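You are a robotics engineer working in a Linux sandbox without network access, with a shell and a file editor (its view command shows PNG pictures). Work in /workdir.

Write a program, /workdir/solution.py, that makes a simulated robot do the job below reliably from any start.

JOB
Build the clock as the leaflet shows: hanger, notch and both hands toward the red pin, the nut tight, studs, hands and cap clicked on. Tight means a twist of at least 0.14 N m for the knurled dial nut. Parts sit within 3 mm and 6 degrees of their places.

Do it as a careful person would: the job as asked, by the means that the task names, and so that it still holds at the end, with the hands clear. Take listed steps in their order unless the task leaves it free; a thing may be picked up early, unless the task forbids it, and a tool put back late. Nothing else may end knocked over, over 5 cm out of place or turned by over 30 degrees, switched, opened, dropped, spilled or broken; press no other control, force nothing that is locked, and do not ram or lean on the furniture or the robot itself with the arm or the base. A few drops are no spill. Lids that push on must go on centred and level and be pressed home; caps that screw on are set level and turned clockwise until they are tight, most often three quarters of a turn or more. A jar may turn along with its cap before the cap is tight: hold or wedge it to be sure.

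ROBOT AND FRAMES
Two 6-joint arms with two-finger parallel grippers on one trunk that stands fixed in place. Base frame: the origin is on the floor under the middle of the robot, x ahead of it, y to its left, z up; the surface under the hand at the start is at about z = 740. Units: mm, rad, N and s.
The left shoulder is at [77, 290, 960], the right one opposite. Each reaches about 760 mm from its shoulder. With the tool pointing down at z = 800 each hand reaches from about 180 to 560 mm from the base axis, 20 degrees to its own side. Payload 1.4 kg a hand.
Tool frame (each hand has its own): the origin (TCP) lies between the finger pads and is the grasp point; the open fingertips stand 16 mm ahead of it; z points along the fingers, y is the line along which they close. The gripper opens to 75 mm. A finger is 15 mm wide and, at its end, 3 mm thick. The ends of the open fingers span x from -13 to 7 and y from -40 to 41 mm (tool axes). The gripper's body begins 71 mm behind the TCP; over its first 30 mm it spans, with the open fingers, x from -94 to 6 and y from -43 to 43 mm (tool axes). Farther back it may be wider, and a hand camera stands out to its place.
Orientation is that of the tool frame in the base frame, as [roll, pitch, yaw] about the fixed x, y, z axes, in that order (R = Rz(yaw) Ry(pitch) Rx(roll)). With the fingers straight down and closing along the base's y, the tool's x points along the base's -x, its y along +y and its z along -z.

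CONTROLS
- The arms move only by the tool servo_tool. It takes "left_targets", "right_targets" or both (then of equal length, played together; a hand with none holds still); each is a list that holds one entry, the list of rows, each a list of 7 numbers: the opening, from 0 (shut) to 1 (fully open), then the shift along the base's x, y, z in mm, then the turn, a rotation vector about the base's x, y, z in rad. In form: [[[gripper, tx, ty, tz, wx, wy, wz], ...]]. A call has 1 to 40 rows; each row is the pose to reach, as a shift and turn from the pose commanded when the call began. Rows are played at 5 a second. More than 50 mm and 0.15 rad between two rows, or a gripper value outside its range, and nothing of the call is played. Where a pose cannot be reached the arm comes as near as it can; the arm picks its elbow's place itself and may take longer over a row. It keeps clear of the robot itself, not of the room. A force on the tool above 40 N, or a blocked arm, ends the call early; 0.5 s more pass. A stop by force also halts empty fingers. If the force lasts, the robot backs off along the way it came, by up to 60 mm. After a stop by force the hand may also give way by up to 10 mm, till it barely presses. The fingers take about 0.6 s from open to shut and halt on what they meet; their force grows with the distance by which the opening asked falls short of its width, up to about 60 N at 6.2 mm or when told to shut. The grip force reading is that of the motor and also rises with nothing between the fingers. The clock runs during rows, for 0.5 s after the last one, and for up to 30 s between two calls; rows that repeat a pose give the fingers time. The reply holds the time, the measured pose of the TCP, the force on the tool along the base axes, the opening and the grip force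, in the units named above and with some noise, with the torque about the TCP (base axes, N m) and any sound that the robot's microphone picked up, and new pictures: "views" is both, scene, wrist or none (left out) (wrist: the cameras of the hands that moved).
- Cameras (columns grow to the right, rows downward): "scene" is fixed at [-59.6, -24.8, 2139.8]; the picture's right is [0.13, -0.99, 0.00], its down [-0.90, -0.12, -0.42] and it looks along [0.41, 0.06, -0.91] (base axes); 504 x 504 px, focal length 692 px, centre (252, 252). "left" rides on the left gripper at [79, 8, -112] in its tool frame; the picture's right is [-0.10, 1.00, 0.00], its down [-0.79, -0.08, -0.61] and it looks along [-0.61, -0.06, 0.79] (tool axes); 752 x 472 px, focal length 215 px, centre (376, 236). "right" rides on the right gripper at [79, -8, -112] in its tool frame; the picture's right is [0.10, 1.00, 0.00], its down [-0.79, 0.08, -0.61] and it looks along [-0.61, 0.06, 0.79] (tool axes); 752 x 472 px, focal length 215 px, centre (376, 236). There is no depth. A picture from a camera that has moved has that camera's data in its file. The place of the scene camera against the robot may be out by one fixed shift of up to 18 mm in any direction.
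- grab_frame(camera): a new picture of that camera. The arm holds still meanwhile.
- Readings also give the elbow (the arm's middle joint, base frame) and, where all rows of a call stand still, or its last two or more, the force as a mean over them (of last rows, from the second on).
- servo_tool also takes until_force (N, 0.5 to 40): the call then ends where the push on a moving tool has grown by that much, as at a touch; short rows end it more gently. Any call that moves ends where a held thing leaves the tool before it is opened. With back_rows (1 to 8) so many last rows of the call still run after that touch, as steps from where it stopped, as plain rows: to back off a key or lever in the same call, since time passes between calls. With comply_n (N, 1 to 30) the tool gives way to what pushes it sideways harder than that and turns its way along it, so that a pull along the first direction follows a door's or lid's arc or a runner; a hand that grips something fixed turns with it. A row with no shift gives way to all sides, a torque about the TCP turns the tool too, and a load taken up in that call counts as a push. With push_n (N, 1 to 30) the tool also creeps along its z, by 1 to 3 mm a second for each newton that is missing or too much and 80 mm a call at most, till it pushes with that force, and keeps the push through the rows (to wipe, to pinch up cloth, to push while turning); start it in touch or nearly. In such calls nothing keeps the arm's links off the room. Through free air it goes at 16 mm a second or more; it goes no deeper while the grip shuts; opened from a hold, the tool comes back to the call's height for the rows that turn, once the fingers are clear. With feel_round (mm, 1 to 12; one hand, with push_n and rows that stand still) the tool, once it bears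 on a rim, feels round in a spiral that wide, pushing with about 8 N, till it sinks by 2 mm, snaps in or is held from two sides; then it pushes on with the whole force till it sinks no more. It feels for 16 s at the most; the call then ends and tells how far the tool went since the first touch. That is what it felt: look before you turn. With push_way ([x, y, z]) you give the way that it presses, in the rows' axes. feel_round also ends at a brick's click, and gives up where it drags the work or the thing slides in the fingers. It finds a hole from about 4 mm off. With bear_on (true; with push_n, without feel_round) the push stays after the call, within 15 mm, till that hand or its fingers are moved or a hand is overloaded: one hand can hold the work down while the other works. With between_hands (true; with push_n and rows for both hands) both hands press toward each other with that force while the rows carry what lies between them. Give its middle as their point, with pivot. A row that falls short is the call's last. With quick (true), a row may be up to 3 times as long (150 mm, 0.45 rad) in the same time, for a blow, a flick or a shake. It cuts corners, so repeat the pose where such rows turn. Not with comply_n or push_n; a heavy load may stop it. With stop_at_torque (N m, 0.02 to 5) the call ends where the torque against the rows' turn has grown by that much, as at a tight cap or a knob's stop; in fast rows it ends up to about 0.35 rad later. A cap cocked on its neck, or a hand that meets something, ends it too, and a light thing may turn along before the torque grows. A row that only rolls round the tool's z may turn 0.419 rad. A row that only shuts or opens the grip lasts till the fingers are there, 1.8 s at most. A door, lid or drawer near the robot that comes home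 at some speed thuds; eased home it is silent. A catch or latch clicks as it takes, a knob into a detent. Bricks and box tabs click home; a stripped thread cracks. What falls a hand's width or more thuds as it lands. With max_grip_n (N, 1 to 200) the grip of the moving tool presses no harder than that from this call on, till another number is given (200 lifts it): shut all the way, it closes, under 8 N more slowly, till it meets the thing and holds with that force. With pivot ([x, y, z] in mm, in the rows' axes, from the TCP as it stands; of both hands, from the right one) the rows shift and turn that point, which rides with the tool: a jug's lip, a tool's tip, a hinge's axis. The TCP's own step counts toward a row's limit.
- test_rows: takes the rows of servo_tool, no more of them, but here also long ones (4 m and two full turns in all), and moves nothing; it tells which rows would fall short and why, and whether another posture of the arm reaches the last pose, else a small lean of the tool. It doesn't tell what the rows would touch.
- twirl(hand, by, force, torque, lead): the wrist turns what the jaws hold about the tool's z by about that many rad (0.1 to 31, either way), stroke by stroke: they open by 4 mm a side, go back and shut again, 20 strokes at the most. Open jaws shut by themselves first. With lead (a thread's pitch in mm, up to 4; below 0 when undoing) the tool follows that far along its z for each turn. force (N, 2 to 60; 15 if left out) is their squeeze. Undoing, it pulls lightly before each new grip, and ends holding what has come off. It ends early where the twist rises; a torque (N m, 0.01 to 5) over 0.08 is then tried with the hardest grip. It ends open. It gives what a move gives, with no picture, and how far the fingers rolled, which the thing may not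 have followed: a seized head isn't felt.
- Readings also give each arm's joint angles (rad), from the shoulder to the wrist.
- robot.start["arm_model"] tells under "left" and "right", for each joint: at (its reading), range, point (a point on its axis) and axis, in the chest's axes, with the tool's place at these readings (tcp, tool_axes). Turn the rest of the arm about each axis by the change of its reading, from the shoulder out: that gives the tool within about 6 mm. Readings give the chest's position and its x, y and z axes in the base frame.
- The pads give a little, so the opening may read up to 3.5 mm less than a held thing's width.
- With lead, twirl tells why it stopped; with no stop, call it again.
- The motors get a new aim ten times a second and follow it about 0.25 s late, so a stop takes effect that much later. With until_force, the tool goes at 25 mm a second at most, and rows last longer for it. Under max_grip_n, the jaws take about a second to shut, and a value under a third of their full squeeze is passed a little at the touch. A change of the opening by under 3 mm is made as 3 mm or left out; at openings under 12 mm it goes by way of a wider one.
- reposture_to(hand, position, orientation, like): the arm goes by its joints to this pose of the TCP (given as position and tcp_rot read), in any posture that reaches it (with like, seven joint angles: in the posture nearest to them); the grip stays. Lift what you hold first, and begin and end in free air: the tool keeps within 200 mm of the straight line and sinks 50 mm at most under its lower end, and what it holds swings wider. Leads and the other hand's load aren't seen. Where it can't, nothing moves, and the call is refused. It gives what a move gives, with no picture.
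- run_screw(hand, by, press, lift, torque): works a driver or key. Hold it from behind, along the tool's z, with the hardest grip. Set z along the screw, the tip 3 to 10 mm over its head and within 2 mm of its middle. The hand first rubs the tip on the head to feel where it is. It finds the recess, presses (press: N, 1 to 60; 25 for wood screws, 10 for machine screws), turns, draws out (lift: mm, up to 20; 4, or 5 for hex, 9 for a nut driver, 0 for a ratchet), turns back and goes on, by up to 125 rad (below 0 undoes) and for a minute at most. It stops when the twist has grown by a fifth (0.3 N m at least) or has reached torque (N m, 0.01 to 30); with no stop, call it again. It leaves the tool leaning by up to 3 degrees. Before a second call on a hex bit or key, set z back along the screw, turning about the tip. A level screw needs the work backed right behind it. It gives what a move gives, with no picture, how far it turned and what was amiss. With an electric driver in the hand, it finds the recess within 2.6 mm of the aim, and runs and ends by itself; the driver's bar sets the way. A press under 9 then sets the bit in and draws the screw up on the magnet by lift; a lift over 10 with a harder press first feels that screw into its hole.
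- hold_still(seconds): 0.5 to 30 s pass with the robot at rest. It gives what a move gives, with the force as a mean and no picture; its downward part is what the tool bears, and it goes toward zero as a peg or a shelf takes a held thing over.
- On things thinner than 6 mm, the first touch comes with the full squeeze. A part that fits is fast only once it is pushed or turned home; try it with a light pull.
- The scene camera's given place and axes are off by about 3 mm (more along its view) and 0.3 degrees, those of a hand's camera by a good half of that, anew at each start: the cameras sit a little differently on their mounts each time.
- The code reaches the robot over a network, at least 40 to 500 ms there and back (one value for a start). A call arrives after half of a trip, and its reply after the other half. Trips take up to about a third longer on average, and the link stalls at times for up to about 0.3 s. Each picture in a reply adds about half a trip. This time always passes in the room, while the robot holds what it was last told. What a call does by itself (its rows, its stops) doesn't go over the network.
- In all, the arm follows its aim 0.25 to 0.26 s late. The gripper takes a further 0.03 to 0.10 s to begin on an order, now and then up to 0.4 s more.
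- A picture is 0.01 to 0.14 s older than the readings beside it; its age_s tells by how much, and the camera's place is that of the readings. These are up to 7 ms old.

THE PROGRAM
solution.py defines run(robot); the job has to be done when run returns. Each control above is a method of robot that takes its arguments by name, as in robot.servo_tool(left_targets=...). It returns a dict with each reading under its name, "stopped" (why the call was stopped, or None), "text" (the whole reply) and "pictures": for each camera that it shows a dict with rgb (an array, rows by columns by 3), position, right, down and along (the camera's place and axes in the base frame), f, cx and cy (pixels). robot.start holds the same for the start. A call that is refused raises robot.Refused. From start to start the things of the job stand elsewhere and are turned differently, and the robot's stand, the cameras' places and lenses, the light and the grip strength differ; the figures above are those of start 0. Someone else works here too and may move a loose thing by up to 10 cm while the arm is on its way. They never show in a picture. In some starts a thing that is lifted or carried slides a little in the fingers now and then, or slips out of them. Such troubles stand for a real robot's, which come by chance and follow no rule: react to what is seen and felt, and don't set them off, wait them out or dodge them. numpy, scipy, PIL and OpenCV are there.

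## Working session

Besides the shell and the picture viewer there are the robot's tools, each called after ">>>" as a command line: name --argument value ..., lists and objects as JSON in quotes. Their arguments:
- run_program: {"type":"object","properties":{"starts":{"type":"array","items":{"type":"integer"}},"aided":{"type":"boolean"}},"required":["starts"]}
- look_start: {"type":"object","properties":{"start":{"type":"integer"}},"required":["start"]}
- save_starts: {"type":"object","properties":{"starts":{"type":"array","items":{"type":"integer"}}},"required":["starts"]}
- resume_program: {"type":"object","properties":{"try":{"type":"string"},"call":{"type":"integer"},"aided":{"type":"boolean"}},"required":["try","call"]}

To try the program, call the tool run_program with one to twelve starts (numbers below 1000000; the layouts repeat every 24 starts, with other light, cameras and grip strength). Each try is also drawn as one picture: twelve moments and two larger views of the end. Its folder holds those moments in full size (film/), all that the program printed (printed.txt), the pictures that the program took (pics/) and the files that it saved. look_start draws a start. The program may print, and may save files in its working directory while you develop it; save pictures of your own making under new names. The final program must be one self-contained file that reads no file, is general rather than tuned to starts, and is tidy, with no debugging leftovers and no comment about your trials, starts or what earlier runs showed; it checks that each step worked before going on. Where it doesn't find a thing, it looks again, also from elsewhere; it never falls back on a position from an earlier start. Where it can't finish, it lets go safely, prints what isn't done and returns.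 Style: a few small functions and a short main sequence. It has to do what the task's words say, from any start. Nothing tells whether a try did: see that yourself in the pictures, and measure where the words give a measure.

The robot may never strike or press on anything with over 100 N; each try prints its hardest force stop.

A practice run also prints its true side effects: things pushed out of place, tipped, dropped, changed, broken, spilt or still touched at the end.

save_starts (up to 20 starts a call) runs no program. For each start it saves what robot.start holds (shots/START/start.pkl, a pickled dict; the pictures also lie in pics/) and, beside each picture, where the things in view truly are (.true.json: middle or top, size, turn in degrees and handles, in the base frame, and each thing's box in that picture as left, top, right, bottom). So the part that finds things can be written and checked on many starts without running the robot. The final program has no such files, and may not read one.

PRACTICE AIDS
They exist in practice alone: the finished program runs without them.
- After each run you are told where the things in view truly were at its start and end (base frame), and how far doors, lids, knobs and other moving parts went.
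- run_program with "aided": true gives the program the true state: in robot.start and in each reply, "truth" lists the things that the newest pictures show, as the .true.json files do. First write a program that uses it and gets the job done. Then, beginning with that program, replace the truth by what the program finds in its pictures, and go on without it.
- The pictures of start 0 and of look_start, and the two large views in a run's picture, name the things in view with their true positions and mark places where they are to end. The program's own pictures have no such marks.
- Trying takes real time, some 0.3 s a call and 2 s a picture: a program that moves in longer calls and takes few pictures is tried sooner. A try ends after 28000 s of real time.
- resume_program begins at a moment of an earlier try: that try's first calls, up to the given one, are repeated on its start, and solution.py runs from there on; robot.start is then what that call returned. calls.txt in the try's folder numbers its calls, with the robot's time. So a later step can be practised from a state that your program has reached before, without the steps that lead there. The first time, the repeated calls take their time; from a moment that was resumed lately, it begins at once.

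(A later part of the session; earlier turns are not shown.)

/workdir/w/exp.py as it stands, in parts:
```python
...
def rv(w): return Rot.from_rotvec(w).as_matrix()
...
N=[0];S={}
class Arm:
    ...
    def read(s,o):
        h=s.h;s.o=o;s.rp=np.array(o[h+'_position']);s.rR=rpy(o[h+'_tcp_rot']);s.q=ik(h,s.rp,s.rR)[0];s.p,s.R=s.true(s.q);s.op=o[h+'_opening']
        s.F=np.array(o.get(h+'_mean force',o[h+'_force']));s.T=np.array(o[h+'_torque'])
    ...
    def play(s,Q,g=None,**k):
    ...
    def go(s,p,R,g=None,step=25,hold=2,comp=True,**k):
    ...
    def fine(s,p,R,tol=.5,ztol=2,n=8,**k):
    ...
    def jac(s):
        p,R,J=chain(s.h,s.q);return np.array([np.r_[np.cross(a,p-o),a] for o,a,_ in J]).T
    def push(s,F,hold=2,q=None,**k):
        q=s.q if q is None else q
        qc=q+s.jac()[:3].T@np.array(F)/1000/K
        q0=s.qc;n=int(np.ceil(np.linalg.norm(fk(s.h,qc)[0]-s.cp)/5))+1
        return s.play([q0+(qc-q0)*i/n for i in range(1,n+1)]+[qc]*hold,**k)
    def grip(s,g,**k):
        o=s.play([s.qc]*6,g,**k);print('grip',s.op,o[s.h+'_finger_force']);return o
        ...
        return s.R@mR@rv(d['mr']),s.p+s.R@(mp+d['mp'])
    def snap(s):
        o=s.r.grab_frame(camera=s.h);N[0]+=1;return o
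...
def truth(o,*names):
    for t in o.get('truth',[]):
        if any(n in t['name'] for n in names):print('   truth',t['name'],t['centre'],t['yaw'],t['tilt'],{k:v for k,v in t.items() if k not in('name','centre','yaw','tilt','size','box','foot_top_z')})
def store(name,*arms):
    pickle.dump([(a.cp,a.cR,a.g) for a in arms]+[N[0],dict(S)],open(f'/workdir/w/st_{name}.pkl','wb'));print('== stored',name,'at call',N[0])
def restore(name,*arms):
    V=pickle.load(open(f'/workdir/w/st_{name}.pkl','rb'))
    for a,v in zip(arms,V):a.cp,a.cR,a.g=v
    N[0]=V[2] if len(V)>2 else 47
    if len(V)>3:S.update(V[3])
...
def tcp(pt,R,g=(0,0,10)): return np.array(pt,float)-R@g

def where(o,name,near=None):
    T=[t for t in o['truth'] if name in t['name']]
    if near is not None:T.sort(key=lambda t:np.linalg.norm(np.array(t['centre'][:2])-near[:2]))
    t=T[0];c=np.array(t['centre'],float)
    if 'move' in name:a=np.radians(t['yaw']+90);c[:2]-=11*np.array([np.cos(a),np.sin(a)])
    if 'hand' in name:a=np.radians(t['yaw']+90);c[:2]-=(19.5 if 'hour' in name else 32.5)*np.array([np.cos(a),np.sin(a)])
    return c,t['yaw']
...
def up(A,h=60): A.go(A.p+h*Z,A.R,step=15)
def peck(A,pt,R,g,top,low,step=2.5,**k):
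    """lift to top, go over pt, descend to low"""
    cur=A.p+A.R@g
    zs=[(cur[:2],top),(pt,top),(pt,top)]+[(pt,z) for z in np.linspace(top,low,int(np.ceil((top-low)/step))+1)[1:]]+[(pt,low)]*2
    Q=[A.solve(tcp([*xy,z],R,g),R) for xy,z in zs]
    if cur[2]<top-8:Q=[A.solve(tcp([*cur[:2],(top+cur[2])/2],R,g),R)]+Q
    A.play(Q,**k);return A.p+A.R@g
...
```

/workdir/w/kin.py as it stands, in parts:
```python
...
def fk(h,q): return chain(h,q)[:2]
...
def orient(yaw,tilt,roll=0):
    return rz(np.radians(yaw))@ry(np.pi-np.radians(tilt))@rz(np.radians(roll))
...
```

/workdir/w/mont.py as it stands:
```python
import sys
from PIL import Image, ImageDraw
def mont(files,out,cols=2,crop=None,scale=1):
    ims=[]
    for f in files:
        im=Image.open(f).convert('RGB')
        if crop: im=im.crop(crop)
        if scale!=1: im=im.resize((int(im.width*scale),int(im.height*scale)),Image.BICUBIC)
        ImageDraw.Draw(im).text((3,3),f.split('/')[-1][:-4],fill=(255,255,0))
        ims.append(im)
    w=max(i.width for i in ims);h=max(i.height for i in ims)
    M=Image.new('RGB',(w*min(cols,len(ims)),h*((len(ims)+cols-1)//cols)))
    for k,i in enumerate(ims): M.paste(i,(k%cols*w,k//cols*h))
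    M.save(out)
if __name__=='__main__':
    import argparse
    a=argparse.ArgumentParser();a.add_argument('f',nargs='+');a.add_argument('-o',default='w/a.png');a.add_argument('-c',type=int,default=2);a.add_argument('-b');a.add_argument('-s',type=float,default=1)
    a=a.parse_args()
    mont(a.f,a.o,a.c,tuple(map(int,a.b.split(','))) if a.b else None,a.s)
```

```bash
cd /workdir; grep -v -E '747.0\]|nut' runs/030_start0/printed.txt
```

```text
grip 28.3 0.1
fine 2 [-1.2  0.4 -1.6]
grip 12.2 59.9
[-0.9 -0.3 -0.9] [-1.8  1.6  0.3]
   truth clock movement [531.0, 50.0, 799.0] -91.0 0 {}
   truth poured dial [519.0, 51.0, 792.0] -90.0 0 {}
   truth hour stud [453.0, 51.0, 798.0] 142.0 0 {}
2 [0.7 1.2 1.3] [ 0.8 -0.5 -0.4]
   truth clock movement [531.0, 50.0, 799.0] -91.0 0 {}
   truth poured dial [519.0, 51.0, 792.0] -90.0 0 {}
   truth hour stud [454.0, 51.0, 800.0] 142.0 0 {}
4 [0.5 0.5 3.5] [-0.2  0.2 -1.1]
   truth clock movement [531.0, 50.0, 799.0] -91.0 0 {}
   truth poured dial [519.0, 51.0, 792.0] -90.0 0 {}
   truth hour stud [454.0, 51.0, 802.0] 142.0 0 {}
6 [0.3 0.8 5.3] [ 0.6 -0.3 -1.8]
   truth clock movement [531.0, 50.0, 799.0] -91.0 0 {}
   truth poured dial [519.0, 51.0, 792.0] -90.0 0 {}
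   truth hour stud [454.0, 51.0, 804.0] 142.0 0 {}
9 [0.2 0.1 9.3] [ 2.5 -1.9 -1.6]
   truth clock movement [531.0, 50.0, 799.0] -91.0 0 {}
   truth poured dial [519.0, 51.0, 792.0] -90.0 0 {}
   truth hour stud [454.0, 51.0, 808.0] 142.0 0 {}
[ 0.2  0.8 -1.5] [-2.5  1.8  1.9]
   truth clock movement [531.0, 50.0, 799.0] -91.0 0 {}
   truth poured dial [519.0, 51.0, 792.0] -90.0 0 {}
   truth hour stud [454.0, 51.0, 798.0] 142.0 1 {}
4 [ 0.3  1.7 -2.1] [-1.8  0.5  3.4] [-0.2 -0.3 -0.1] None
6 [-0.6  1.1 -2.6] [ 2.2 -1.2  6.5] [-0.3 -0.3 -0.2] None
8 [-1.1  1.6 -3.1] [-0.4 -0.1  6.6] [-0.2 -0.2 -0.2] None
9 [-1.4  1.7 -3.5] [-2.1  0.9  8. ] [-0.2 -0.2 -0.2] None
10 [-1.6  2.3 -4.2] [-1.1  0.1  8.3] [-0.1 -0.1 -0.1] None
11 [-2.   2.4 -4.5] [ 1.2 -1.5  9.7] [ 0.   0.2 -0.2] None
12 [-2.5  2.5 -4.8] [ 0.7 -0.8 10.1] [ 0.   0.2 -0.2] None
   truth clock movement [530.0, 50.0, 803.0] -91.0 3 {}
   truth poured dial [519.0, 51.0, 795.0] -91.0 3 {}
   truth hour stud [453.0, 52.0, 797.0] 142.0 1 {}
2 [-0.2  0.   1.7] [-1.7  1.7 -0.5]
   truth clock movement [531.0, 50.0, 799.0] -91.0 0 {}
   truth poured dial [519.0, 51.0, 792.0] -91.0 0 {}
   truth hour stud [454.0, 51.0, 801.0] 142.0 0 {}
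4 [0.9 0.9 5.3] [ 1.9 -1.2 -1.8]
   truth clock movement [531.0, 50.0, 799.0] -91.0 0 {}
   truth poured dial [519.0, 51.0, 792.0] -91.0 0 {}
   truth hour stud [454.0, 51.0, 804.0] 142.0 0 {}
6 [-1.2  1.2  5.1] [ 0.4  0.  -0.5]
   truth clock movement [531.0, 50.0, 799.0] -91.0 0 {}
   truth poured dial [519.0, 51.0, 792.0] -91.0 0 {}
   truth hour stud [453.0, 52.0, 804.0] 142.0 0 {}
9 [-1.1  1.3  8.7] [-0.2 -0.1 -1.5]
   truth clock movement [531.0, 50.0, 799.0] -91.0 0 {}
   truth poured dial [519.0, 51.0, 792.0] -91.0 0 {}
   truth hour stud [453.0, 52.0, 807.0] 142.0 0 {}
```

```bash
cd /workdir; cat > solution.py <<'E'
import sys
sys.path.insert(0,'/workdir/w')
from exp import *
def pushat(A,F,pt,q):
    qc=q+A.jac().T@np.r_[np.array(F)/1000,np.cross(pt-A.p,F)/1000*1000]*np.array([1,1,1,1,1,1])*0
    J=A.jac();tau=J[:3].T@np.array(F)/1000+J[3:].T@np.cross(pt-A.p,F)/1000
    qc=q+tau/K;q0=A.qc;n=int(np.ceil(np.linalg.norm(fk(A.h,qc)[0]-A.cp)/5))+1
    return A.play([q0+(qc-q0)*i/n for i in range(1,n+1)]+[qc]*2)
def run(robot):
    L=Arm(robot,'left');Rr=Arm(robot,'right');restore('n',L,Rr)
    hd=-65;u=np.array([np.cos(np.radians(hd)),np.sin(np.radians(hd)),0])
    g=np.array([6,-39+2,16.5]);R=rv(u*np.radians(7.4))@orient(hd,25);J=np.array([453,52,805.])
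    g2=np.array([6,39+2,16.5]);print(R@(g2-g))
    if (R@(g2-g))[2]>0:R=rv(-u*np.radians(7.4))@orient(hd,25);print(R@(g2-g))
    L.grip(75);L.go(tcp(J+50*Z,R,g),R);L.fine(tcp(J+8*Z,R,g),R,n=3);L.snap();L.go(tcp(J-3*Z,R,g),R,step=3);print(L.p+L.R@g-J,L.F);L.snap()
    q=L.q;pt=J+.33*R@(g2-g)
    for f in (4,8,12,16,20,24,28,32,36):
        o=pushat(L,[0,0,-f],pt,q);print(f,L.p+L.R@g-J,L.F,L.T*10,np.degrees(Rot.from_matrix(L.R@R.T).as_rotvec()),o.get('sound'))
        truth(L.snap(),'dial')
        if 'click' in o['text']:print(o['text'],list(o));break
    truth(L.snap(),'stud','dial','move')
    pushat(L,[0,0,0],pt,q);up(L,60);truth(L.snap(),'stud','dial','move')
    store('n2',L,Rr)
E
```

```text
(no output)
```

>>> resume_program --try "028_start0" --call 468 --aided true

```text
start 0: the program ran to its end; ended at 930 s after 31 calls; force stops 0; side effects: none; picture: runs/031_start0/film.png
truly, at the start (base frame, mm): clock movement middle [321.0, 99.0, 769.0], turned 75.0 degrees; poured dial middle [575.0, 285.0, 795.0], turned -125.0 degrees; rubber washer middle [388.0, -110.0, 741.0], turned 148.0 degrees; brass washer middle [513.0, -109.0, 741.0], turned 163.0 degrees; knurled dial nut middle [369.0, -5.0, 744.0], turned 168.0 degrees; hour stud middle [484.0, -323.0, 747.0], turned 104.0 degrees; hour stud middle [671.0, -122.0, 747.0], turned 149.0 degrees; hour stud middle [386.0, -160.0, 747.0], turned 162.0 degrees; hour stud middle [412.0, -64.0, 747.0], turned 130.0 degrees; short hour hand middle [497.0, 338.0, 744.0], turned -66.0 degrees; long minute hand middle [454.0, 424.0, 744.0], turned 110.0 degrees; centre cap middle [397.0, 73.0, 745.0], turned -75.0 degrees
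truly, at the end (base frame, mm): clock movement middle [530.0, 50.0, 799.0], turned -91.0 degrees; poured dial middle [519.0, 51.0, 792.0], turned -90.0 degrees; brass washer middle [520.0, 51.0, 796.0], turned 162.0 degrees; knurled dial nut middle [519.0, 50.0, 801.0], turned 107.0 degrees; hour stud middle [484.0, -323.0, 747.0], turned 104.0 degrees; hour stud middle [671.0, -122.0, 747.0], turned 149.0 degrees; hour stud middle [386.0, -160.0, 747.0], turned 162.0 degrees; hour stud middle [453.0, 51.0, 798.0], turned 146.0 degrees; short hour hand middle [497.0, 338.0, 744.0], turned -66.0 degrees; long minute hand middle [454.0, 424.0, 744.0], turned 110.0 degrees; centre cap middle [397.0, 73.0, 745.0], turned -75.0 degrees; leaflet middle [837.0, 55.0, 873.0], turned -91.0 degrees
.1 -2. ]
[-0.2  0.4 -0.3] [ 1.9 -0.4  3.9]
4 [-0.1  1.6 -1. ] [ 0.5 -0.3  4.8] [0.1 0.5 0.9] [-0.1  0.2 -0.1] None
   truth poured dial [519.0, 51.0, 792.0] -90.0 0 {}
   truth knurled dial nut [520.0, 50.0, 801.0] 107.0 0 {}
8 [-0.4  2.1 -2. ] [ 2.  -1.3  7.6] [0.1 0.8 0.6] [-0.  -0.  -0.3] None
   truth poured dial [519.0, 51.0, 792.0] -90.0 0 {}
   truth knurled dial nut [520.0, 50.0, 801.0] 107.0 0 {}
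12 [-1.   2.6 -3.2] [-0.2 -0.5 11.2] [-0.4  1.3  0.6] [ 0.2  0.  -0.3] None
   truth poured dial [519.0, 51.0, 792.0] -91.0 0 {}
   truth knurled dial nut [520.0, 50.0, 801.0] 107.0 0 {}
16 [-1.2  3.2 -4.5] [ 0.8 -0.9 14.7] [-0.4  1.5  0.5] [ 0.6  0.1 -0.4] None
   truth poured dial [519.0, 51.0, 792.0] -91.0 0 {}
   truth knurled dial nut [520.0, 50.0, 801.0] 107.0 0 {}
20 [-2.1  3.8 -5.7] [ 0.7 -1.4 18. ] [-0.7  1.6  0.2] [ 0.6  0.2 -0.5] None
   truth poured dial [519.0, 51.0, 792.0] -91.0 0 {}
   truth knurled dial nut [520.0, 50.0, 801.0] 107.0 0 {}
24 [-3.7  4.7 -7.8] [-0.5 -1.2 21.7] [-0.8  2.7  0.4] [ 0.9  0.3 -0.6] None
   truth poured dial [519.0, 51.0, 792.0] -91.0 0 {}
   truth knurled dial nut [520.0, 50.0, 801.0] 107.0 0 {}
28 [-4.9  5.4 -9.3] [ 3.6 -1.9 25.6] [-0.8  4.3  0.3] [ 1.2  0.6 -0.6] None
   truth poured dial [519.0, 51.0, 792.0] -91.0 0 {}
   truth knurled dial nut [520.0, 50.0, 801.0] 107.0 0 {}
32 [ -6.7   6.4 -14.1] [ 1.5 -2.4 27.3] [-1.   2.9 -0.2] [ 1.7  1.3 -0.5] None
   truth poured dial [519.0, 51.0, 792.0] -91.0 0 {}
   truth knurled dial nut [520.0, 50.0, 801.0] 107.0 0 {}
36 [ 0.8 -3.6  0.5] [-0.1 -2.1 30.3] [-1.2 -0.6 -0.1] [-1.1 -0.5 -0.7] None
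   truth poured dial [519.0, 51.0, 792.0] -90.0 0 {}
   truth knurled dial nut [520.0, 50.0, 801.0] 107.0 0 {}
   truth clock movement [531.0, 50.0, 799.0] -91.0 0 {}
   truth poured dial [519.0, 51.0, 792.0] -90.0 0 {}
   truth knurled dial nut [520.0, 50.0, 801.0] 107.0 0 {}
   truth hour stud [484.0, -323.0, 747.0] 104.0 0 {}
   truth hour stud [671.0, -122.0, 747.0] 149.0 0 {}
   truth hour stud [386.0, -160.0, 747.0] 162.0 0 {}
   truth hour stud [453.0, 51.0, 798.0] 145.0 0 {}
   truth clock movement [530.0, 50.0, 799.0] -91.0 0 {}
   truth poured dial [519.0, 51.0, 792.0] -90.0 0 {}
   truth knurled dial nut [519.0, 50.0, 801.0] 107.0 0 {}
   truth hour stud [484.0, -323.0, 747.0] 104.0 0 {}
   truth hour stud [671.0, -122.0, 747.0] 149.0 0 {}
   truth hour stud [386.0, -160.0, 747.0] 162.0 0 {}
   truth hour stud [453.0, 51.0, 798.0] 146.0 0 {}
== stored n2 at call 499
```

```bash
cd /workdir; grep -v -E '747.0\]|nut' runs/031_start0/printed.txt
```

```text
[70.1 32.7 10. ]
[ 70.1  32.7 -10. ]
grip 74.7 0.1
fine 2 [-0.9  0.1 -2. ]
[-0.2  0.4 -0.3] [ 1.9 -0.4  3.9]
4 [-0.1  1.6 -1. ] [ 0.5 -0.3  4.8] [0.1 0.5 0.9] [-0.1  0.2 -0.1] None
   truth poured dial [519.0, 51.0, 792.0] -90.0 0 {}
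8 [-0.4  2.1 -2. ] [ 2.  -1.3  7.6] [0.1 0.8 0.6] [-0.  -0.  -0.3] None
   truth poured dial [519.0, 51.0, 792.0] -90.0 0 {}
12 [-1.   2.6 -3.2] [-0.2 -0.5 11.2] [-0.4  1.3  0.6] [ 0.2  0.  -0.3] None
   truth poured dial [519.0, 51.0, 792.0] -91.0 0 {}
16 [-1.2  3.2 -4.5] [ 0.8 -0.9 14.7] [-0.4  1.5  0.5] [ 0.6  0.1 -0.4] None
   truth poured dial [519.0, 51.0, 792.0] -91.0 0 {}
20 [-2.1  3.8 -5.7] [ 0.7 -1.4 18. ] [-0.7  1.6  0.2] [ 0.6  0.2 -0.5] None
   truth poured dial [519.0, 51.0, 792.0] -91.0 0 {}
24 [-3.7  4.7 -7.8] [-0.5 -1.2 21.7] [-0.8  2.7  0.4] [ 0.9  0.3 -0.6] None
   truth poured dial [519.0, 51.0, 792.0] -91.0 0 {}
28 [-4.9  5.4 -9.3] [ 3.6 -1.9 25.6] [-0.8  4.3  0.3] [ 1.2  0.6 -0.6] None
   truth poured dial [519.0, 51.0, 792.0] -91.0 0 {}
32 [ -6.7   6.4 -14.1] [ 1.5 -2.4 27.3] [-1.   2.9 -0.2] [ 1.7  1.3 -0.5] None
   truth poured dial [519.0, 51.0, 792.0] -91.0 0 {}
36 [ 0.8 -3.6  0.5] [-0.1 -2.1 30.3] [-1.2 -0.6 -0.1] [-1.1 -0.5 -0.7] None
   truth poured dial [519.0, 51.0, 792.0] -90.0 0 {}
   truth clock movement [531.0, 50.0, 799.0] -91.0 0 {}
   truth poured dial [519.0, 51.0, 792.0] -90.0 0 {}
   truth hour stud [453.0, 51.0, 798.0] 145.0 0 {}
   truth clock movement [530.0, 50.0, 799.0] -91.0 0 {}
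   truth poured dial [519.0, 51.0, 792.0] -90.0 0 {}
   truth hour stud [453.0, 51.0, 798.0] 146.0 0 {}
== stored n2 at call 499
```

```bash
cd /workdir; cat runs/*/text.txt | grep -v -E '^(---|time|chest|(left|right)_(position|tcp_rot|force|mean force|torque|opening|finger_force|joint angles|elbow)|(left|right) joints)' | sed 's/[0-9.-]\+/N/g' | sort | uniq -c | sort -rn | head -20; grep -B3 -A28 -- '--- 49[2-3]' runs/031_start0/text.txt | grep -v right_ | head -70; cat > solution.py <<'E'
import sys
sys.path.insert(0,'/workdir/w')
from exp import *
def run(robot):
    L=Arm(robot,'left');Rr=Arm(robot,'right');restore('n2',L,Rr)
    g=np.array([4,2,15]);R=orient(-30,25);J=np.array([453,52,801.])
    L.grip(28);L.go(tcp(J+45*Z,R,g),R);L.go(tcp(J+15*Z,R,g),R);L.fine(tcp(J,R,g),R,step=3,n=3,ztol=.8,tol=1);L.grip(0);print(L.p+L.R@g-J,L.F)
    truth(L.snap(),'stud','dial','move')
    for z in (3,7):
        L.go(tcp(J+z*Z,R,g),R,step=3);print(z,L.p+L.R@g-J,L.F);truth(L.snap(),'stud','poured')
E
```

```text
      3 stops so far: N
      3 left hand out of reach, approached as far as the arm can: row N (row N: the arm would meet the other arm; short by N mm and N rad)
      1 stopped in row N (left hand): the held thing left the tool; the commanded pose is now the measured one
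      1 stopped in row N (left hand): the arm was blocked (hand on something outside); the commanded pose is now the measured one
      1 right hand out of reach, approached as far as the arm can: row N (row N: the arm would meet the other arm; short by N mm and N rad)
left joints allow a turn about the tool's z of: [1.396, -2.793]
chest position: [-0.3, -0.1, 960.0]
chest axes: [[1.0, 0.0, 0.0004], [0.0, 1.0, 0.0001], [-0.0004, -0.0001, 1.0]]
--- 492 left cmd [406.8 131.1 719. ]
time: 921.2
left_position: [480.3, 70.6, 808.0]
left_tcp_rot: [-2.997, 0.457, 2.074]
left_force: [0.3, -1.8, 27.9]
left_mean force: [1.47, -2.35, 27.34]
left_torque: [-0.1, 0.29, -0.02]
left_opening: 74.5
left_finger_force: 0.1
left_joint angles: [0.417, 0.81, 0.0, 1.391, 0.654, 1.182, -0.627]
left_elbow: [253.1, 214.1, 1141.9]
left joints allow a turn about the tool's z of: [1.396, -2.793]
chest position: [-0.4, -0.1, 960.0]
chest axes: [[1.0, 0.0, 0.0004], [0.0, 1.0, 0.0001], [-0.0004, -0.0001, 1.0]]
--- 494 left cmd [396.9 139.3 709.3]
time: 924.1
left_position: [487.5, 61.4, 823.7]
left_tcp_rot: [-3.002, 0.515, 2.068]
left_force: [-1.2, 0.6, 1.1]
left_mean force: [-0.1, -2.06, 30.3]
```

>>> resume_program --try "031_start0" --call 499 --aided true

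```text
start 0: the program crashed; ended at 939 s after 4 calls; force stops 0; side effects: clock dial is still touched; picture: runs/032_start0/film.png
truly, at the start (base frame, mm): clock movement middle [321.0, 99.0, 769.0], turned 75.0 degrees; poured dial middle [575.0, 285.0, 795.0], turned -125.0 degrees; rubber washer middle [388.0, -110.0, 741.0], turned 148.0 degrees; brass washer middle [513.0, -109.0, 741.0], turned 163.0 degrees; knurled dial nut middle [369.0, -5.0, 744.0], turned 168.0 degrees; hour stud middle [484.0, -323.0, 747.0], turned 104.0 degrees; hour stud middle [671.0, -122.0, 747.0], turned 149.0 degrees; hour stud middle [386.0, -160.0, 747.0], turned 162.0 degrees; hour stud middle [412.0, -64.0, 747.0], turned 130.0 degrees; short hour hand middle [497.0, 338.0, 744.0], turned -66.0 degrees; long minute hand middle [454.0, 424.0, 744.0], turned 110.0 degrees; centre cap middle [397.0, 73.0, 745.0], turned -75.0 degrees
truly, at the end (base frame, mm): clock movement middle [531.0, 50.0, 799.0], turned -91.0 degrees; poured dial middle [519.0, 51.0, 792.0], turned -90.0 degrees; brass washer middle [520.0, 51.0, 796.0], turned 162.0 degrees; knurled dial nut middle [520.0, 50.0, 801.0], turned 107.0 degrees; hour stud middle [484.0, -323.0, 747.0], turned 104.0 degrees; hour stud middle [671.0, -122.0, 747.0], turned 149.0 degrees; hour stud middle [386.0, -160.0, 747.0], turned 162.0 degrees; hour stud middle [453.0, 51.0, 798.0], turned 146.0 degrees; short hour hand middle [497.0, 338.0, 744.0], turned -66.0 degrees; long minute hand middle [454.0, 424.0, 744.0], turned 110.0 degrees; centre cap middle [397.0, 73.0, 745.0], turned -75.0 degrees; leaflet middle [837.0, 55.0, 873.0], turned -91.0 degrees
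grip 28.1 0.0
Traceback (most recent call last):
  File "solution.py", line 7, in run
    L.grip(28);L.go(tcp(J+45*Z,R,g),R);L.go(tcp(J+15*Z,R,g),R);L.fine(tcp(J,R,g),R,step=3,n=3,ztol=.8,tol=1);L.grip(0);print(L.p+L.R@g-J,L.F)
                                                               ~~~~~~^^^^^^^^^^^^^^^^^^^^^^^^^^^^^^^^^^^^^^^
  File "/workdir/w/exp.py", line 53, in fine
    assert np.linalg.norm(e)<12,e
           ^^^^^^^^^^^^^^^^^^^^
AssertionError: [-8.8  8.4 -3.9]
```

```bash
cd /workdir; python3 w/mont.py $(ls runs/031_start0/pics/*_left.png | sed -n '1p;2p;6p;9p;10p;11p') -c 3 -b 270,130,500,290 -s 2
```

```text
(no output)
```

View /workdir/w/a.png

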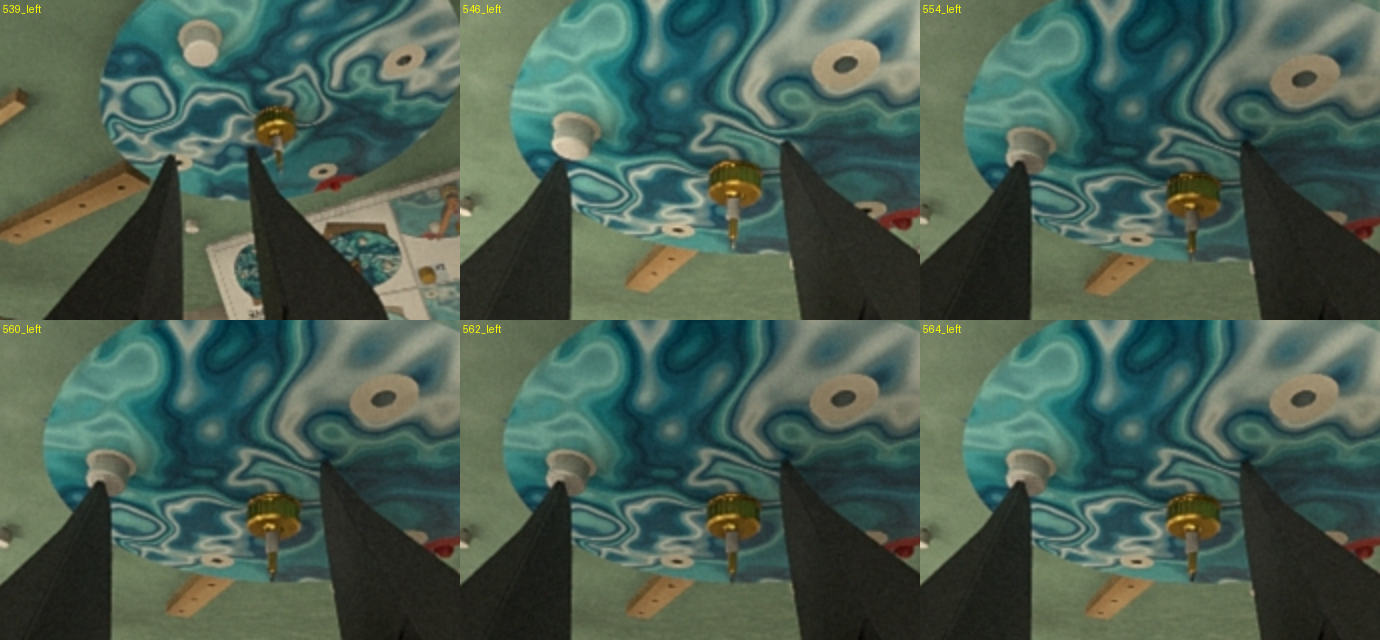

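```bash
cd /workdir; grep -i -l -E 'sound|thud|heard|click' runs/*/printed.txt runs/*/text.txt; grep -A22 -- '--- 494' runs/031_start0/text.txt | grep -v right_ ; python3 - <<'E'
s=open('w/exp.py').read()
s=s.replace("    def snap(s):","    def resync(s,h=0):\n        p=s.rp+h*Z;o=s.r.reposture_to(hand=s.h,position=list(p),orientation=list(Rot.from_matrix(s.rR).as_euler('xyz')));N[0]+=1;s.cp,s.cR=p,s.rR;s.read(o)\n    def snap(s):")
open('w/exp.py','w').write(s)
s=open('solution.py').read()
s=s.replace("    L.grip(28);","    L.resync();L.grip(28);")
open('solution.py','w').write(s)
E
```

```text
--- 494 left cmd [396.9 139.3 709.3]
time: 924.1
left_position: [487.5, 61.4, 823.7]
left_tcp_rot: [-3.002, 0.515, 2.068]
left_force: [-1.2, 0.6, 1.1]
left_mean force: [-0.1, -2.06, 30.3]
left_torque: [-0.12, -0.06, -0.01]
left_opening: 74.7
left_finger_force: 0.0
left_joint angles: [0.419, 0.785, 0.0, 1.381, 0.637, 1.152, -0.62]
left_elbow: [249.0, 216.1, 1146.9]
left joints allow a turn about the tool's z of: [1.396, -2.793]
chest position: [-0.0, -0.0, 960.0]
chest axes: [[1.0, 0.0, 0.0], [0.0, 1.0, 0.0], [0.0, 0.0, 1.0]]
```

>>> resume_program --try "031_start0" --call 499 --aided true

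```text
start 0: the program ran to its end; ended at 948 s after 11 calls; force stops 0; side effects: clock stud is still touched; picture: runs/033_start0/film.png
truly, at the start (base frame, mm): clock movement middle [321.0, 99.0, 769.0], turned 75.0 degrees; poured dial middle [575.0, 285.0, 795.0], turned -125.0 degrees; rubber washer middle [388.0, -110.0, 741.0], turned 148.0 degrees; brass washer middle [513.0, -109.0, 741.0], turned 163.0 degrees; knurled dial nut middle [369.0, -5.0, 744.0], turned 168.0 degrees; hour stud middle [484.0, -323.0, 747.0], turned 104.0 degrees; hour stud middle [671.0, -122.0, 747.0], turned 149.0 degrees; hour stud middle [386.0, -160.0, 747.0], turned 162.0 degrees; hour stud middle [412.0, -64.0, 747.0], turned 130.0 degrees; short hour hand middle [497.0, 338.0, 744.0], turned -66.0 degrees; long minute hand middle [454.0, 424.0, 744.0], turned 110.0 degrees; centre cap middle [397.0, 73.0, 745.0], turned -75.0 degrees
truly, at the end (base frame, mm): clock movement middle [530.0, 50.0, 799.0], turned -90.0 degrees; poured dial middle [519.0, 50.0, 792.0], turned -90.0 degrees; brass washer middle [519.0, 50.0, 796.0], turned 162.0 degrees; knurled dial nut middle [519.0, 50.0, 801.0], turned 108.0 degrees; hour stud middle [484.0, -323.0, 747.0], turned 104.0 degrees; hour stud middle [671.0, -122.0, 747.0], turned 149.0 degrees; hour stud middle [386.0, -160.0, 747.0], turned 162.0 degrees; hour stud middle [453.0, 51.0, 804.0], turned 148.0 degrees; short hour hand middle [497.0, 338.0, 744.0], turned -66.0 degrees; long minute hand middle [454.0, 424.0, 744.0], turned 110.0 degrees; centre cap middle [397.0, 73.0, 745.0], turned -75.0 degrees; leaflet middle [837.0, 55.0, 873.0], turned -91.0 degrees
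grip 28.1 0.0
fine 0 [-0.8  0.1 -0.1]
grip 11.8 59.8
[-0.9  0.3 -0.6] [-1.5  0.8  0.7]
   truth clock movement [530.0, 50.0, 799.0] -90.0 0 {}
   truth poured dial [519.0, 50.0, 792.0] -90.0 0 {}
   truth knurled dial nut [519.0, 50.0, 801.0] 108.0 0 {}
   truth hour stud [484.0, -323.0, 747.0] 104.0 0 {}
   truth hour stud [671.0, -122.0, 747.0] 149.0 0 {}
   truth hour stud [386.0, -160.0, 747.0] 162.0 0 {}
   truth hour stud [453.0, 51.0, 798.0] 148.0 0 {}
3 [ 0.1 -0.1  3.1] [ 1.6 -0.9 -1.2]
   truth poured dial [519.0, 50.0, 792.0] -90.0 0 {}
   truth hour stud [484.0, -323.0, 747.0] 104.0 0 {}
   truth hour stud [671.0, -122.0, 747.0] 149.0 0 {}
   truth hour stud [386.0, -160.0, 747.0] 162.0 0 {}
   truth hour stud [454.0, 50.0, 801.0] 148.0 0 {}
7 [-0.5 -0.   5.6] [ 1.7 -0.7 -1.3]
   truth poured dial [519.0, 50.0, 792.0] -90.0 0 {}
   truth hour stud [484.0, -323.0, 747.0] 104.0 0 {}
   truth hour stud [671.0, -122.0, 747.0] 149.0 0 {}
   truth hour stud [386.0, -160.0, 747.0] 162.0 0 {}
   truth hour stud [453.0, 51.0, 804.0] 148.0 0 {}
```

```bash
cd /workdir; cat > solution.py <<'E'
import sys
sys.path.insert(0,'/workdir/w')
from exp import *
def run(robot):
    L=Arm(robot,'left');Rr=Arm(robot,'right');restore('o',L,Rr)
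    g=S['g'];R=orient(4,25);J=np.array([520,50,811.])
    L.go(tcp(J+50*Z,R,g),R);L.fine(tcp(J+26*Z,R,g),R,n=3);c,a=where(L.snap(),'hour hand');print(c,a,L.p+L.R@g)
    g=L.R.T@(c-L.p);S['g']=g
    for i in range(8):
        e=peck(L,J[:2]+np.random.default_rng(i).uniform(-1,1,2)*(i>0),R,g,J[2]+26,J[2]+13)-J;print(e,L.F,where(L.snap(),'hour hand'))
        if e[2]<19:break
    store('p',L,Rr)
    for z in (10,7,4,1,-2):
        L.go(tcp(J+z*Z,R,g),R,step=3,comp=False);print(z,L.p+L.R@g-J,L.F,where(L.snap(),'hour hand'))
    q=L.q
    for f in (4,6,8,10,12,15,18,22,26):
        o=L.push([0,0,-f],q=q);print(f,L.p+L.R@g-J,L.F,np.degrees(Rot.from_matrix(L.R@R.T).as_rotvec()),where(L.snap(),'hour hand'))
        if 'click' in o['text']:print(o['text'],list(o));break
    L.push([0,0,0],q=q);store('q',L,Rr)
    L.push([0,0,3]);print(L.p+L.R@g-J,L.F);truth(L.snap(),'hour hand','poured')
E
```

```text
(no output)
```

>>> resume_program --try "028_start0" --call 480 --aided true

```text
start 0: the program ran to its end; ended at 965 s after 39 calls; force stops 0; side effects: clock hour is still touched; picture: runs/034_start0/film.png
truly, at the start (base frame, mm): clock movement middle [321.0, 99.0, 769.0], turned 75.0 degrees; poured dial middle [575.0, 285.0, 795.0], turned -125.0 degrees; rubber washer middle [388.0, -110.0, 741.0], turned 148.0 degrees; brass washer middle [513.0, -109.0, 741.0], turned 163.0 degrees; knurled dial nut middle [369.0, -5.0, 744.0], turned 168.0 degrees; hour stud middle [484.0, -323.0, 747.0], turned 104.0 degrees; hour stud middle [671.0, -122.0, 747.0], turned 149.0 degrees; hour stud middle [386.0, -160.0, 747.0], turned 162.0 degrees; hour stud middle [412.0, -64.0, 747.0], turned 130.0 degrees; short hour hand middle [497.0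, 338.0, 744.0], turned -66.0 degrees; long minute hand middle [454.0, 424.0, 744.0], turned 110.0 degrees; centre cap middle [397.0, 73.0, 745.0], turned -75.0 degrees
truly, at the end (base frame, mm): clock movement middle [531.0, 50.0, 799.0], turned -91.0 degrees; poured dial middle [520.0, 51.0, 792.0], turned -90.0 degrees; brass washer middle [521.0, 50.0, 796.0], turned 162.0 degrees; knurled dial nut middle [520.0, 50.0, 801.0], turned 107.0 degrees; hour stud middle [484.0, -323.0, 747.0], turned 104.0 degrees; hour stud middle [671.0, -122.0, 747.0], turned 149.0 degrees; hour stud middle [386.0, -160.0, 747.0], turned 162.0 degrees; hour stud middle [454.0, 51.0, 798.0], turned 142.0 degrees; short hour hand middle [545.0, 48.0, 837.0], turned -91.0 degrees; long minute hand middle [454.0, 424.0, 744.0], turned 110.0 degrees; centre cap middle [397.0, 73.0, 745.0], turned -75.0 degrees; leaflet middle [837.0, 55.0, 873.0], turned -91.0 degrees
fine 2 [ 1.8 -0.6 -1.1]
[522.5  52.  837. ] -90.0 [521.9  49.4 836. ]
[ 0.5  1.3 17.4] [ 0.8 -0.2  2. ] (array([521.5,  51. , 828. ]), -90.0)
== stored p at call 488
10 [ 0.8  1.6 17.2] [ 2.9 -1.9  2.8] (array([521.5,  51. , 828. ]), -90.0)
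7 [ 0.7  1.2 17. ] [ 1.7 -0.7  5.3] (array([521.5,  51. , 828. ]), -90.0)
4 [ 1.2  1.3 16.8] [ 2.6 -1.8  6.7] (array([521.5,  51. , 828. ]), -90.0)
1 [ 1.3  1.4 16.5] [-0.6 -0.1  7.5] (array([521.5,  51. , 829. ]), -90.0)
-2 [ 1.2  1.  16.4] [-1.2  0.7  7.3] (array([521.5,  51. , 829. ]), -90.0)
4 [ 1.   2.1 16.5] [-0.5  0.7  3.3] [-0.2 -0.8 -0.1] (array([521.5,  51. , 829. ]), -90.0)
6 [ 0.4  1.7 15.9] [-2.2  1.1  4.8] [-0.2 -0.7 -0.3] (array([521.5,  51. , 829. ]), -90.0)
8 [ 0.3  2.  15.2] [-0.9  0.3  6.8] [-0.2 -0.6 -0.3] (array([521.5,  51. , 829. ]), -90.0)
10 [-0.1  2.5 14.4] [-0.9  0.5  8.7] [-0.2 -0.7 -0.1] (array([521.5,  51. , 829. ]), -90.0)
12 [-0.6  2.3 13.9] [ 3.2 -2.  11.6] [-0.2 -0.5 -0.3] (array([521.5,  51. , 829. ]), -90.0)
15 [-1.4  3.1 12.8] [-2.5  0.9 13.4] [ 0.1 -0.1 -0.3] (array([521.5,  51. , 829. ]), -90.0)
18 [-2.   3.  11.9] [ 1.9 -1.9 17. ] [-0.1 -0.3 -0.3] (array([521.5,  51. , 829. ]), -90.0)
22 [-4.1  3.5  9.3] [ 0.7 -1.3 20.3] [ 0.3  0.4 -0.4] (array([521.5,  51. , 829. ]), -90.0)
26 [-4.7  3.6  7.8] [ 0.4 -0.6 24. ] [ 0.4  0.4 -0.5] (array([521.5,  51. , 829. ]), -90.0)
== stored q at call 517
[ 5.8 -0.8 25.8] [ 1.5 -0.9 -0.8]
   truth poured dial [520.0, 51.0, 792.0] -90.0 0 {}
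   truth short hour hand [545.0, 48.0, 837.0] -91.0 2 {}
```

```bash
cd /workdir; cat runs/034_start0/printed.txt
```

```text
fine 2 [ 1.8 -0.6 -1.1]
[522.5  52.  837. ] -90.0 [521.9  49.4 836. ]
[ 0.5  1.3 17.4] [ 0.8 -0.2  2. ] (array([521.5,  51. , 828. ]), -90.0)
== stored p at call 488
10 [ 0.8  1.6 17.2] [ 2.9 -1.9  2.8] (array([521.5,  51. , 828. ]), -90.0)
7 [ 0.7  1.2 17. ] [ 1.7 -0.7  5.3] (array([521.5,  51. , 828. ]), -90.0)
4 [ 1.2  1.3 16.8] [ 2.6 -1.8  6.7] (array([521.5,  51. , 828. ]), -90.0)
1 [ 1.3  1.4 16.5] [-0.6 -0.1  7.5] (array([521.5,  51. , 829. ]), -90.0)
-2 [ 1.2  1.  16.4] [-1.2  0.7  7.3] (array([521.5,  51. , 829. ]), -90.0)
4 [ 1.   2.1 16.5] [-0.5  0.7  3.3] [-0.2 -0.8 -0.1] (array([521.5,  51. , 829. ]), -90.0)
6 [ 0.4  1.7 15.9] [-2.2  1.1  4.8] [-0.2 -0.7 -0.3] (array([521.5,  51. , 829. ]), -90.0)
8 [ 0.3  2.  15.2] [-0.9  0.3  6.8] [-0.2 -0.6 -0.3] (array([521.5,  51. , 829. ]), -90.0)
10 [-0.1  2.5 14.4] [-0.9  0.5  8.7] [-0.2 -0.7 -0.1] (array([521.5,  51. , 829. ]), -90.0)
12 [-0.6  2.3 13.9] [ 3.2 -2.  11.6] [-0.2 -0.5 -0.3] (array([521.5,  51. , 829. ]), -90.0)
15 [-1.4  3.1 12.8] [-2.5  0.9 13.4] [ 0.1 -0.1 -0.3] (array([521.5,  51. , 829. ]), -90.0)
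18 [-2.   3.  11.9] [ 1.9 -1.9 17. ] [-0.1 -0.3 -0.3] (array([521.5,  51. , 829. ]), -90.0)
22 [-4.1  3.5  9.3] [ 0.7 -1.3 20.3] [ 0.3  0.4 -0.4] (array([521.5,  51. , 829. ]), -90.0)
26 [-4.7  3.6  7.8] [ 0.4 -0.6 24. ] [ 0.4  0.4 -0.5] (array([521.5,  51. , 829. ]), -90.0)
== stored q at call 517
[ 5.8 -0.8 25.8] [ 1.5 -0.9 -0.8]
   truth poured dial [520.0, 51.0, 792.0] -90.0 0 {}
   truth short hour hand [545.0, 48.0, 837.0] -91.0 2 {}
```

```bash
cd /workdir; cat > solution.py <<'E'
import sys
sys.path.insert(0,'/workdir/w')
from exp import *
def run(robot):
    L=Arm(robot,'left');Rr=Arm(robot,'right');restore('p',L,Rr)
    g=S['g'];R=orient(4,25);J=np.array([520,50,811.])
    rng=np.random.default_rng(1);c=J[:2]+[-1.5,0]
    z=17.4
    for i in range(30):
        e=peck(L,c+rng.uniform(-.7,.7,2),R,g,J[2]+z+2.5,J[2]+z-6)-J;print(e,L.F,where(L.snap(),'hour hand'))
        z=e[2]
        if e[2]<4:break
    store('q',L,Rr)
    q=L.q
    for f in (4,6,8,10,12,15,18,22,26):
        o=L.push([0,0,-f],q=q);print(f,L.p+L.R@g-J,L.F,np.degrees(Rot.from_matrix(L.R@R.T).as_rotvec()),where(L.snap(),'hour hand'))
        if 'click' in o['text']:print(o['text'],list(o));break
    L.push([0,0,0],q=q);store('r',L,Rr)
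    L.push([0,0,3]);print(L.p+L.R@g-J,L.F);truth(L.snap(),'hour hand','poured')
E
```

```text
(no output)
```

>>> resume_program --try "034_start0" --call 488 --aided true

```text
start 0: the program ran to its end; ended at 992 s after 45 calls; force stops 0; side effects: clock hour is still touched; picture: runs/035_start0/film.png
truly, at the start (base frame, mm): clock movement middle [321.0, 99.0, 769.0], turned 75.0 degrees; poured dial middle [575.0, 285.0, 795.0], turned -125.0 degrees; rubber washer middle [388.0, -110.0, 741.0], turned 148.0 degrees; brass washer middle [513.0, -109.0, 741.0], turned 163.0 degrees; knurled dial nut middle [369.0, -5.0, 744.0], turned 168.0 degrees; hour stud middle [484.0, -323.0, 747.0], turned 104.0 degrees; hour stud middle [671.0, -122.0, 747.0], turned 149.0 degrees; hour stud middle [386.0, -160.0, 747.0], turned 162.0 degrees; hour stud middle [412.0, -64.0, 747.0], turned 130.0 degrees; short hour hand middle [497.0, 338.0, 744.0], turned -66.0 degrees; long minute hand middle [454.0, 424.0, 744.0], turned 110.0 degrees; centre cap middle [397.0, 73.0, 745.0], turned -75.0 degrees
truly, at the end (base frame, mm): clock movement middle [531.0, 50.0, 800.0], turned -91.0 degrees; poured dial middle [520.0, 50.0, 793.0], turned -90.0 degrees; brass washer middle [521.0, 50.0, 797.0], turned 162.0 degrees; knurled dial nut middle [520.0, 50.0, 802.0], turned 107.0 degrees; hour stud middle [484.0, -323.0, 747.0], turned 104.0 degrees; hour stud middle [671.0, -122.0, 747.0], turned 149.0 degrees; hour stud middle [386.0, -160.0, 747.0], turned 162.0 degrees; hour stud middle [454.0, 51.0, 799.0], turned 142.0 degrees; short hour hand middle [540.0, 50.0, 813.0], turned -91.0 degrees; long minute hand middle [454.0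, 424.0, 744.0], turned 110.0 degrees; centre cap middle [397.0, 73.0, 745.0], turned -75.0 degrees; leaflet middle [837.0, 55.0, 873.0], turned -91.0 degrees
[-0.5  2.6 17.4] [ 2.9 -1.8  3. ] (array([519.5,  52. , 828. ]), -90.0)
[-0.5  2.1 17.4] [ 3.  -1.9  2.6] (array([520.5,  52. , 828. ]), -90.0)
[-0.8  2.  17.3] [-1.4  1.   1.6] (array([519.5,  52. , 828. ]), -90.0)
[-0.8  1.3 15. ] [-0.9  0.5  0.6] (array([520.5,  52. , 826. ]), -90.0)
[-0.3  0.  13.8] [-0.1 -0.1  1.2] (array([520.5,  50. , 825. ]), -90.0)
[-0.6  1.2 11.7] [ 1.3 -1.1  0.9] (array([519.5,  50. , 823. ]), -90.0)
[-1.6  1.   9.8] [-0.2 -0.1  1.2] (array([518.5,  51. , 820. ]), -90.0)
[-0.6  0.9  9.3] [ 0.4 -0.4  1.2] (array([519.5,  50. , 820. ]), -90.0)
[-1.5  0.4  7.8] [-0.9  0.6  0.7] (array([519.5,  50. , 819. ]), -90.0)
[-1.1  0.2  6.8] [-0.1 -0.1  1.1] (array([519.5,  50. , 818. ]), -90.0)
[-0.7  0.7  5.8] [ 0.4 -0.3  1.1] (array([519.5,  50. , 817. ]), -90.0)
[-1.2  1.1  3.7] [ 0.5 -0.3  1.1] (array([519.5,  50. , 815. ]), -90.0)
== stored q at call 512
4 [-1.1  1.6  1.3] [ 4.  -2.   4.2] [-0.4 -0.3 -0.3] (array([519.5,  50. , 813. ]), -90.0)
6 [-1.5  2.   0.7] [-1.1  0.7  4.2] [-0.4 -0.3 -0.3] (array([519.5,  50. , 813. ]), -90.0)
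8 [-2.  2. -0.] [ 3.2 -2.5  7.7] [-0.5 -0.4 -0.4] (array([519.5,  50.3, 813. ]), -91.0)
10 [-2.6  2.  -0.6] [ 1.2 -1.   8.3] [-0.2 -0.  -0.5] (array([519.5,  50.3, 813. ]), -91.0)
12 [-2.9  2.3 -1.2] [-0.2  0.2 10. ] [-0.1  0.2 -0.3] (array([519.5,  50.3, 813. ]), -91.0)
15 [-3.9  2.2 -2.4] [-1.   0.4 12.6] [ 0.2  0.6 -0.5] (array([519.5,  50.3, 813. ]), -91.0)
18 [-4.6  1.7 -4. ] [-0.3  0.1 14.7] [ 0.   0.4 -0.5] (array([519.5,  50.3, 812. ]), -91.0)
22 [-4.9  2.4 -5.4] [ 1.  -1.  18.6] [-0.   0.5 -0.5] (array([519.5,  50.3, 812. ]), -91.0)
26 [-6.7  3.2 -8.1] [-0.  -0.9 22. ] [ 0.3  1.1 -0.5] (array([519.5,  50.3, 812. ]), -91.0)
== stored r at call 531
[1.  1.8 3. ] [-0.7 -0.5 -2.9]
   truth poured dial [520.0, 50.0, 793.0] -90.0 1 {}
   truth short hour hand [540.0, 50.0, 813.0] -91.0 1 {}
```

```bash
cd /workdir; head -20 runs/035_start0/printed.txt
```

```text
[-0.5  2.6 17.4] [ 2.9 -1.8  3. ] (array([519.5,  52. , 828. ]), -90.0)
[-0.5  2.1 17.4] [ 3.  -1.9  2.6] (array([520.5,  52. , 828. ]), -90.0)
[-0.8  2.  17.3] [-1.4  1.   1.6] (array([519.5,  52. , 828. ]), -90.0)
[-0.8  1.3 15. ] [-0.9  0.5  0.6] (array([520.5,  52. , 826. ]), -90.0)
[-0.3  0.  13.8] [-0.1 -0.1  1.2] (array([520.5,  50. , 825. ]), -90.0)
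[-0.6  1.2 11.7] [ 1.3 -1.1  0.9] (array([519.5,  50. , 823. ]), -90.0)
[-1.6  1.   9.8] [-0.2 -0.1  1.2] (array([518.5,  51. , 820. ]), -90.0)
[-0.6  0.9  9.3] [ 0.4 -0.4  1.2] (array([519.5,  50. , 820. ]), -90.0)
[-1.5  0.4  7.8] [-0.9  0.6  0.7] (array([519.5,  50. , 819. ]), -90.0)
[-1.1  0.2  6.8] [-0.1 -0.1  1.1] (array([519.5,  50. , 818. ]), -90.0)
[-0.7  0.7  5.8] [ 0.4 -0.3  1.1] (array([519.5,  50. , 817. ]), -90.0)
[-1.2  1.1  3.7] [ 0.5 -0.3  1.1] (array([519.5,  50. , 815. ]), -90.0)
== stored q at call 512
4 [-1.1  1.6  1.3] [ 4.  -2.   4.2] [-0.4 -0.3 -0.3] (array([519.5,  50. , 813. ]), -90.0)
6 [-1.5  2.   0.7] [-1.1  0.7  4.2] [-0.4 -0.3 -0.3] (array([519.5,  50. , 813. ]), -90.0)
8 [-2.  2. -0.] [ 3.2 -2.5  7.7] [-0.5 -0.4 -0.4] (array([519.5,  50.3, 813. ]), -91.0)
10 [-2.6  2.  -0.6] [ 1.2 -1.   8.3] [-0.2 -0.  -0.5] (array([519.5,  50.3, 813. ]), -91.0)
12 [-2.9  2.3 -1.2] [-0.2  0.2 10. ] [-0.1  0.2 -0.3] (array([519.5,  50.3, 813. ]), -91.0)
15 [-3.9  2.2 -2.4] [-1.   0.4 12.6] [ 0.2  0.6 -0.5] (array([519.5,  50.3, 813. ]), -91.0)
18 [-4.6  1.7 -4. ] [-0.3  0.1 14.7] [ 0.   0.4 -0.5] (array([519.5,  50.3, 812. ]), -91.0)
```

```bash
cd /workdir; cat runs/035*/text.txt | grep -v -E '^(---|time|chest|(left|right)_(position|tcp_rot|force|mean force|torque|opening|finger_force|joint angles|elbow)|(left|right) joints)' | head
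cat > solution.py <<'E'
import sys
sys.path.insert(0,'/workdir/w')
from exp import *
def pushat(A,F,pt,q):
    J=A.jac();tau=J[:3].T@np.array(F)/1000+J[3:].T@np.cross(pt-A.p,F)/1000
    qc=q+tau/K;q0=A.qc;n=int(np.ceil(np.linalg.norm(fk(A.h,qc)[0]-A.cp)/5))+1
    return A.play([q0+(qc-q0)*i/n for i in range(1,n+1)]+[qc]*2)
def run(robot):
    L=Arm(robot,'left');Rr=Arm(robot,'right');restore('n',L,Rr)
    hd=-65;u=np.array([np.cos(np.radians(hd)),np.sin(np.radians(hd)),0])
    g=np.array([6,-39+2,16.5]);R=rv(-u*np.radians(7.4))@orient(hd,25);J=np.array([453,52,805.])-4*u
    g2=np.array([6,39+2,16.5])
    L.grip(75);L.go(tcp(J+50*Z,R,g),R);L.fine(tcp(J+8*Z,R,g),R,n=3);L.snap();L.go(tcp(J-3*Z,R,g),R,step=3);print(L.p+L.R@g-J,L.F);L.snap()
    q=L.q;pt=J+.28*R@(g2-g)
    for f in (8,12,16,20,24,28,31):
        o=pushat(L,[0,0,-f],pt,q);print(f,L.p+L.R@g-J,L.F,L.T*10,np.degrees(Rot.from_matrix(L.R@R.T).as_rotvec()),where(L.snap(),'stud',J))
    pushat(L,[0,0,0],pt,q);up(L,60);truth(L.snap(),'stud','dial','move')
    store('n2',L,Rr)
E
```

```text
heard: snap
```

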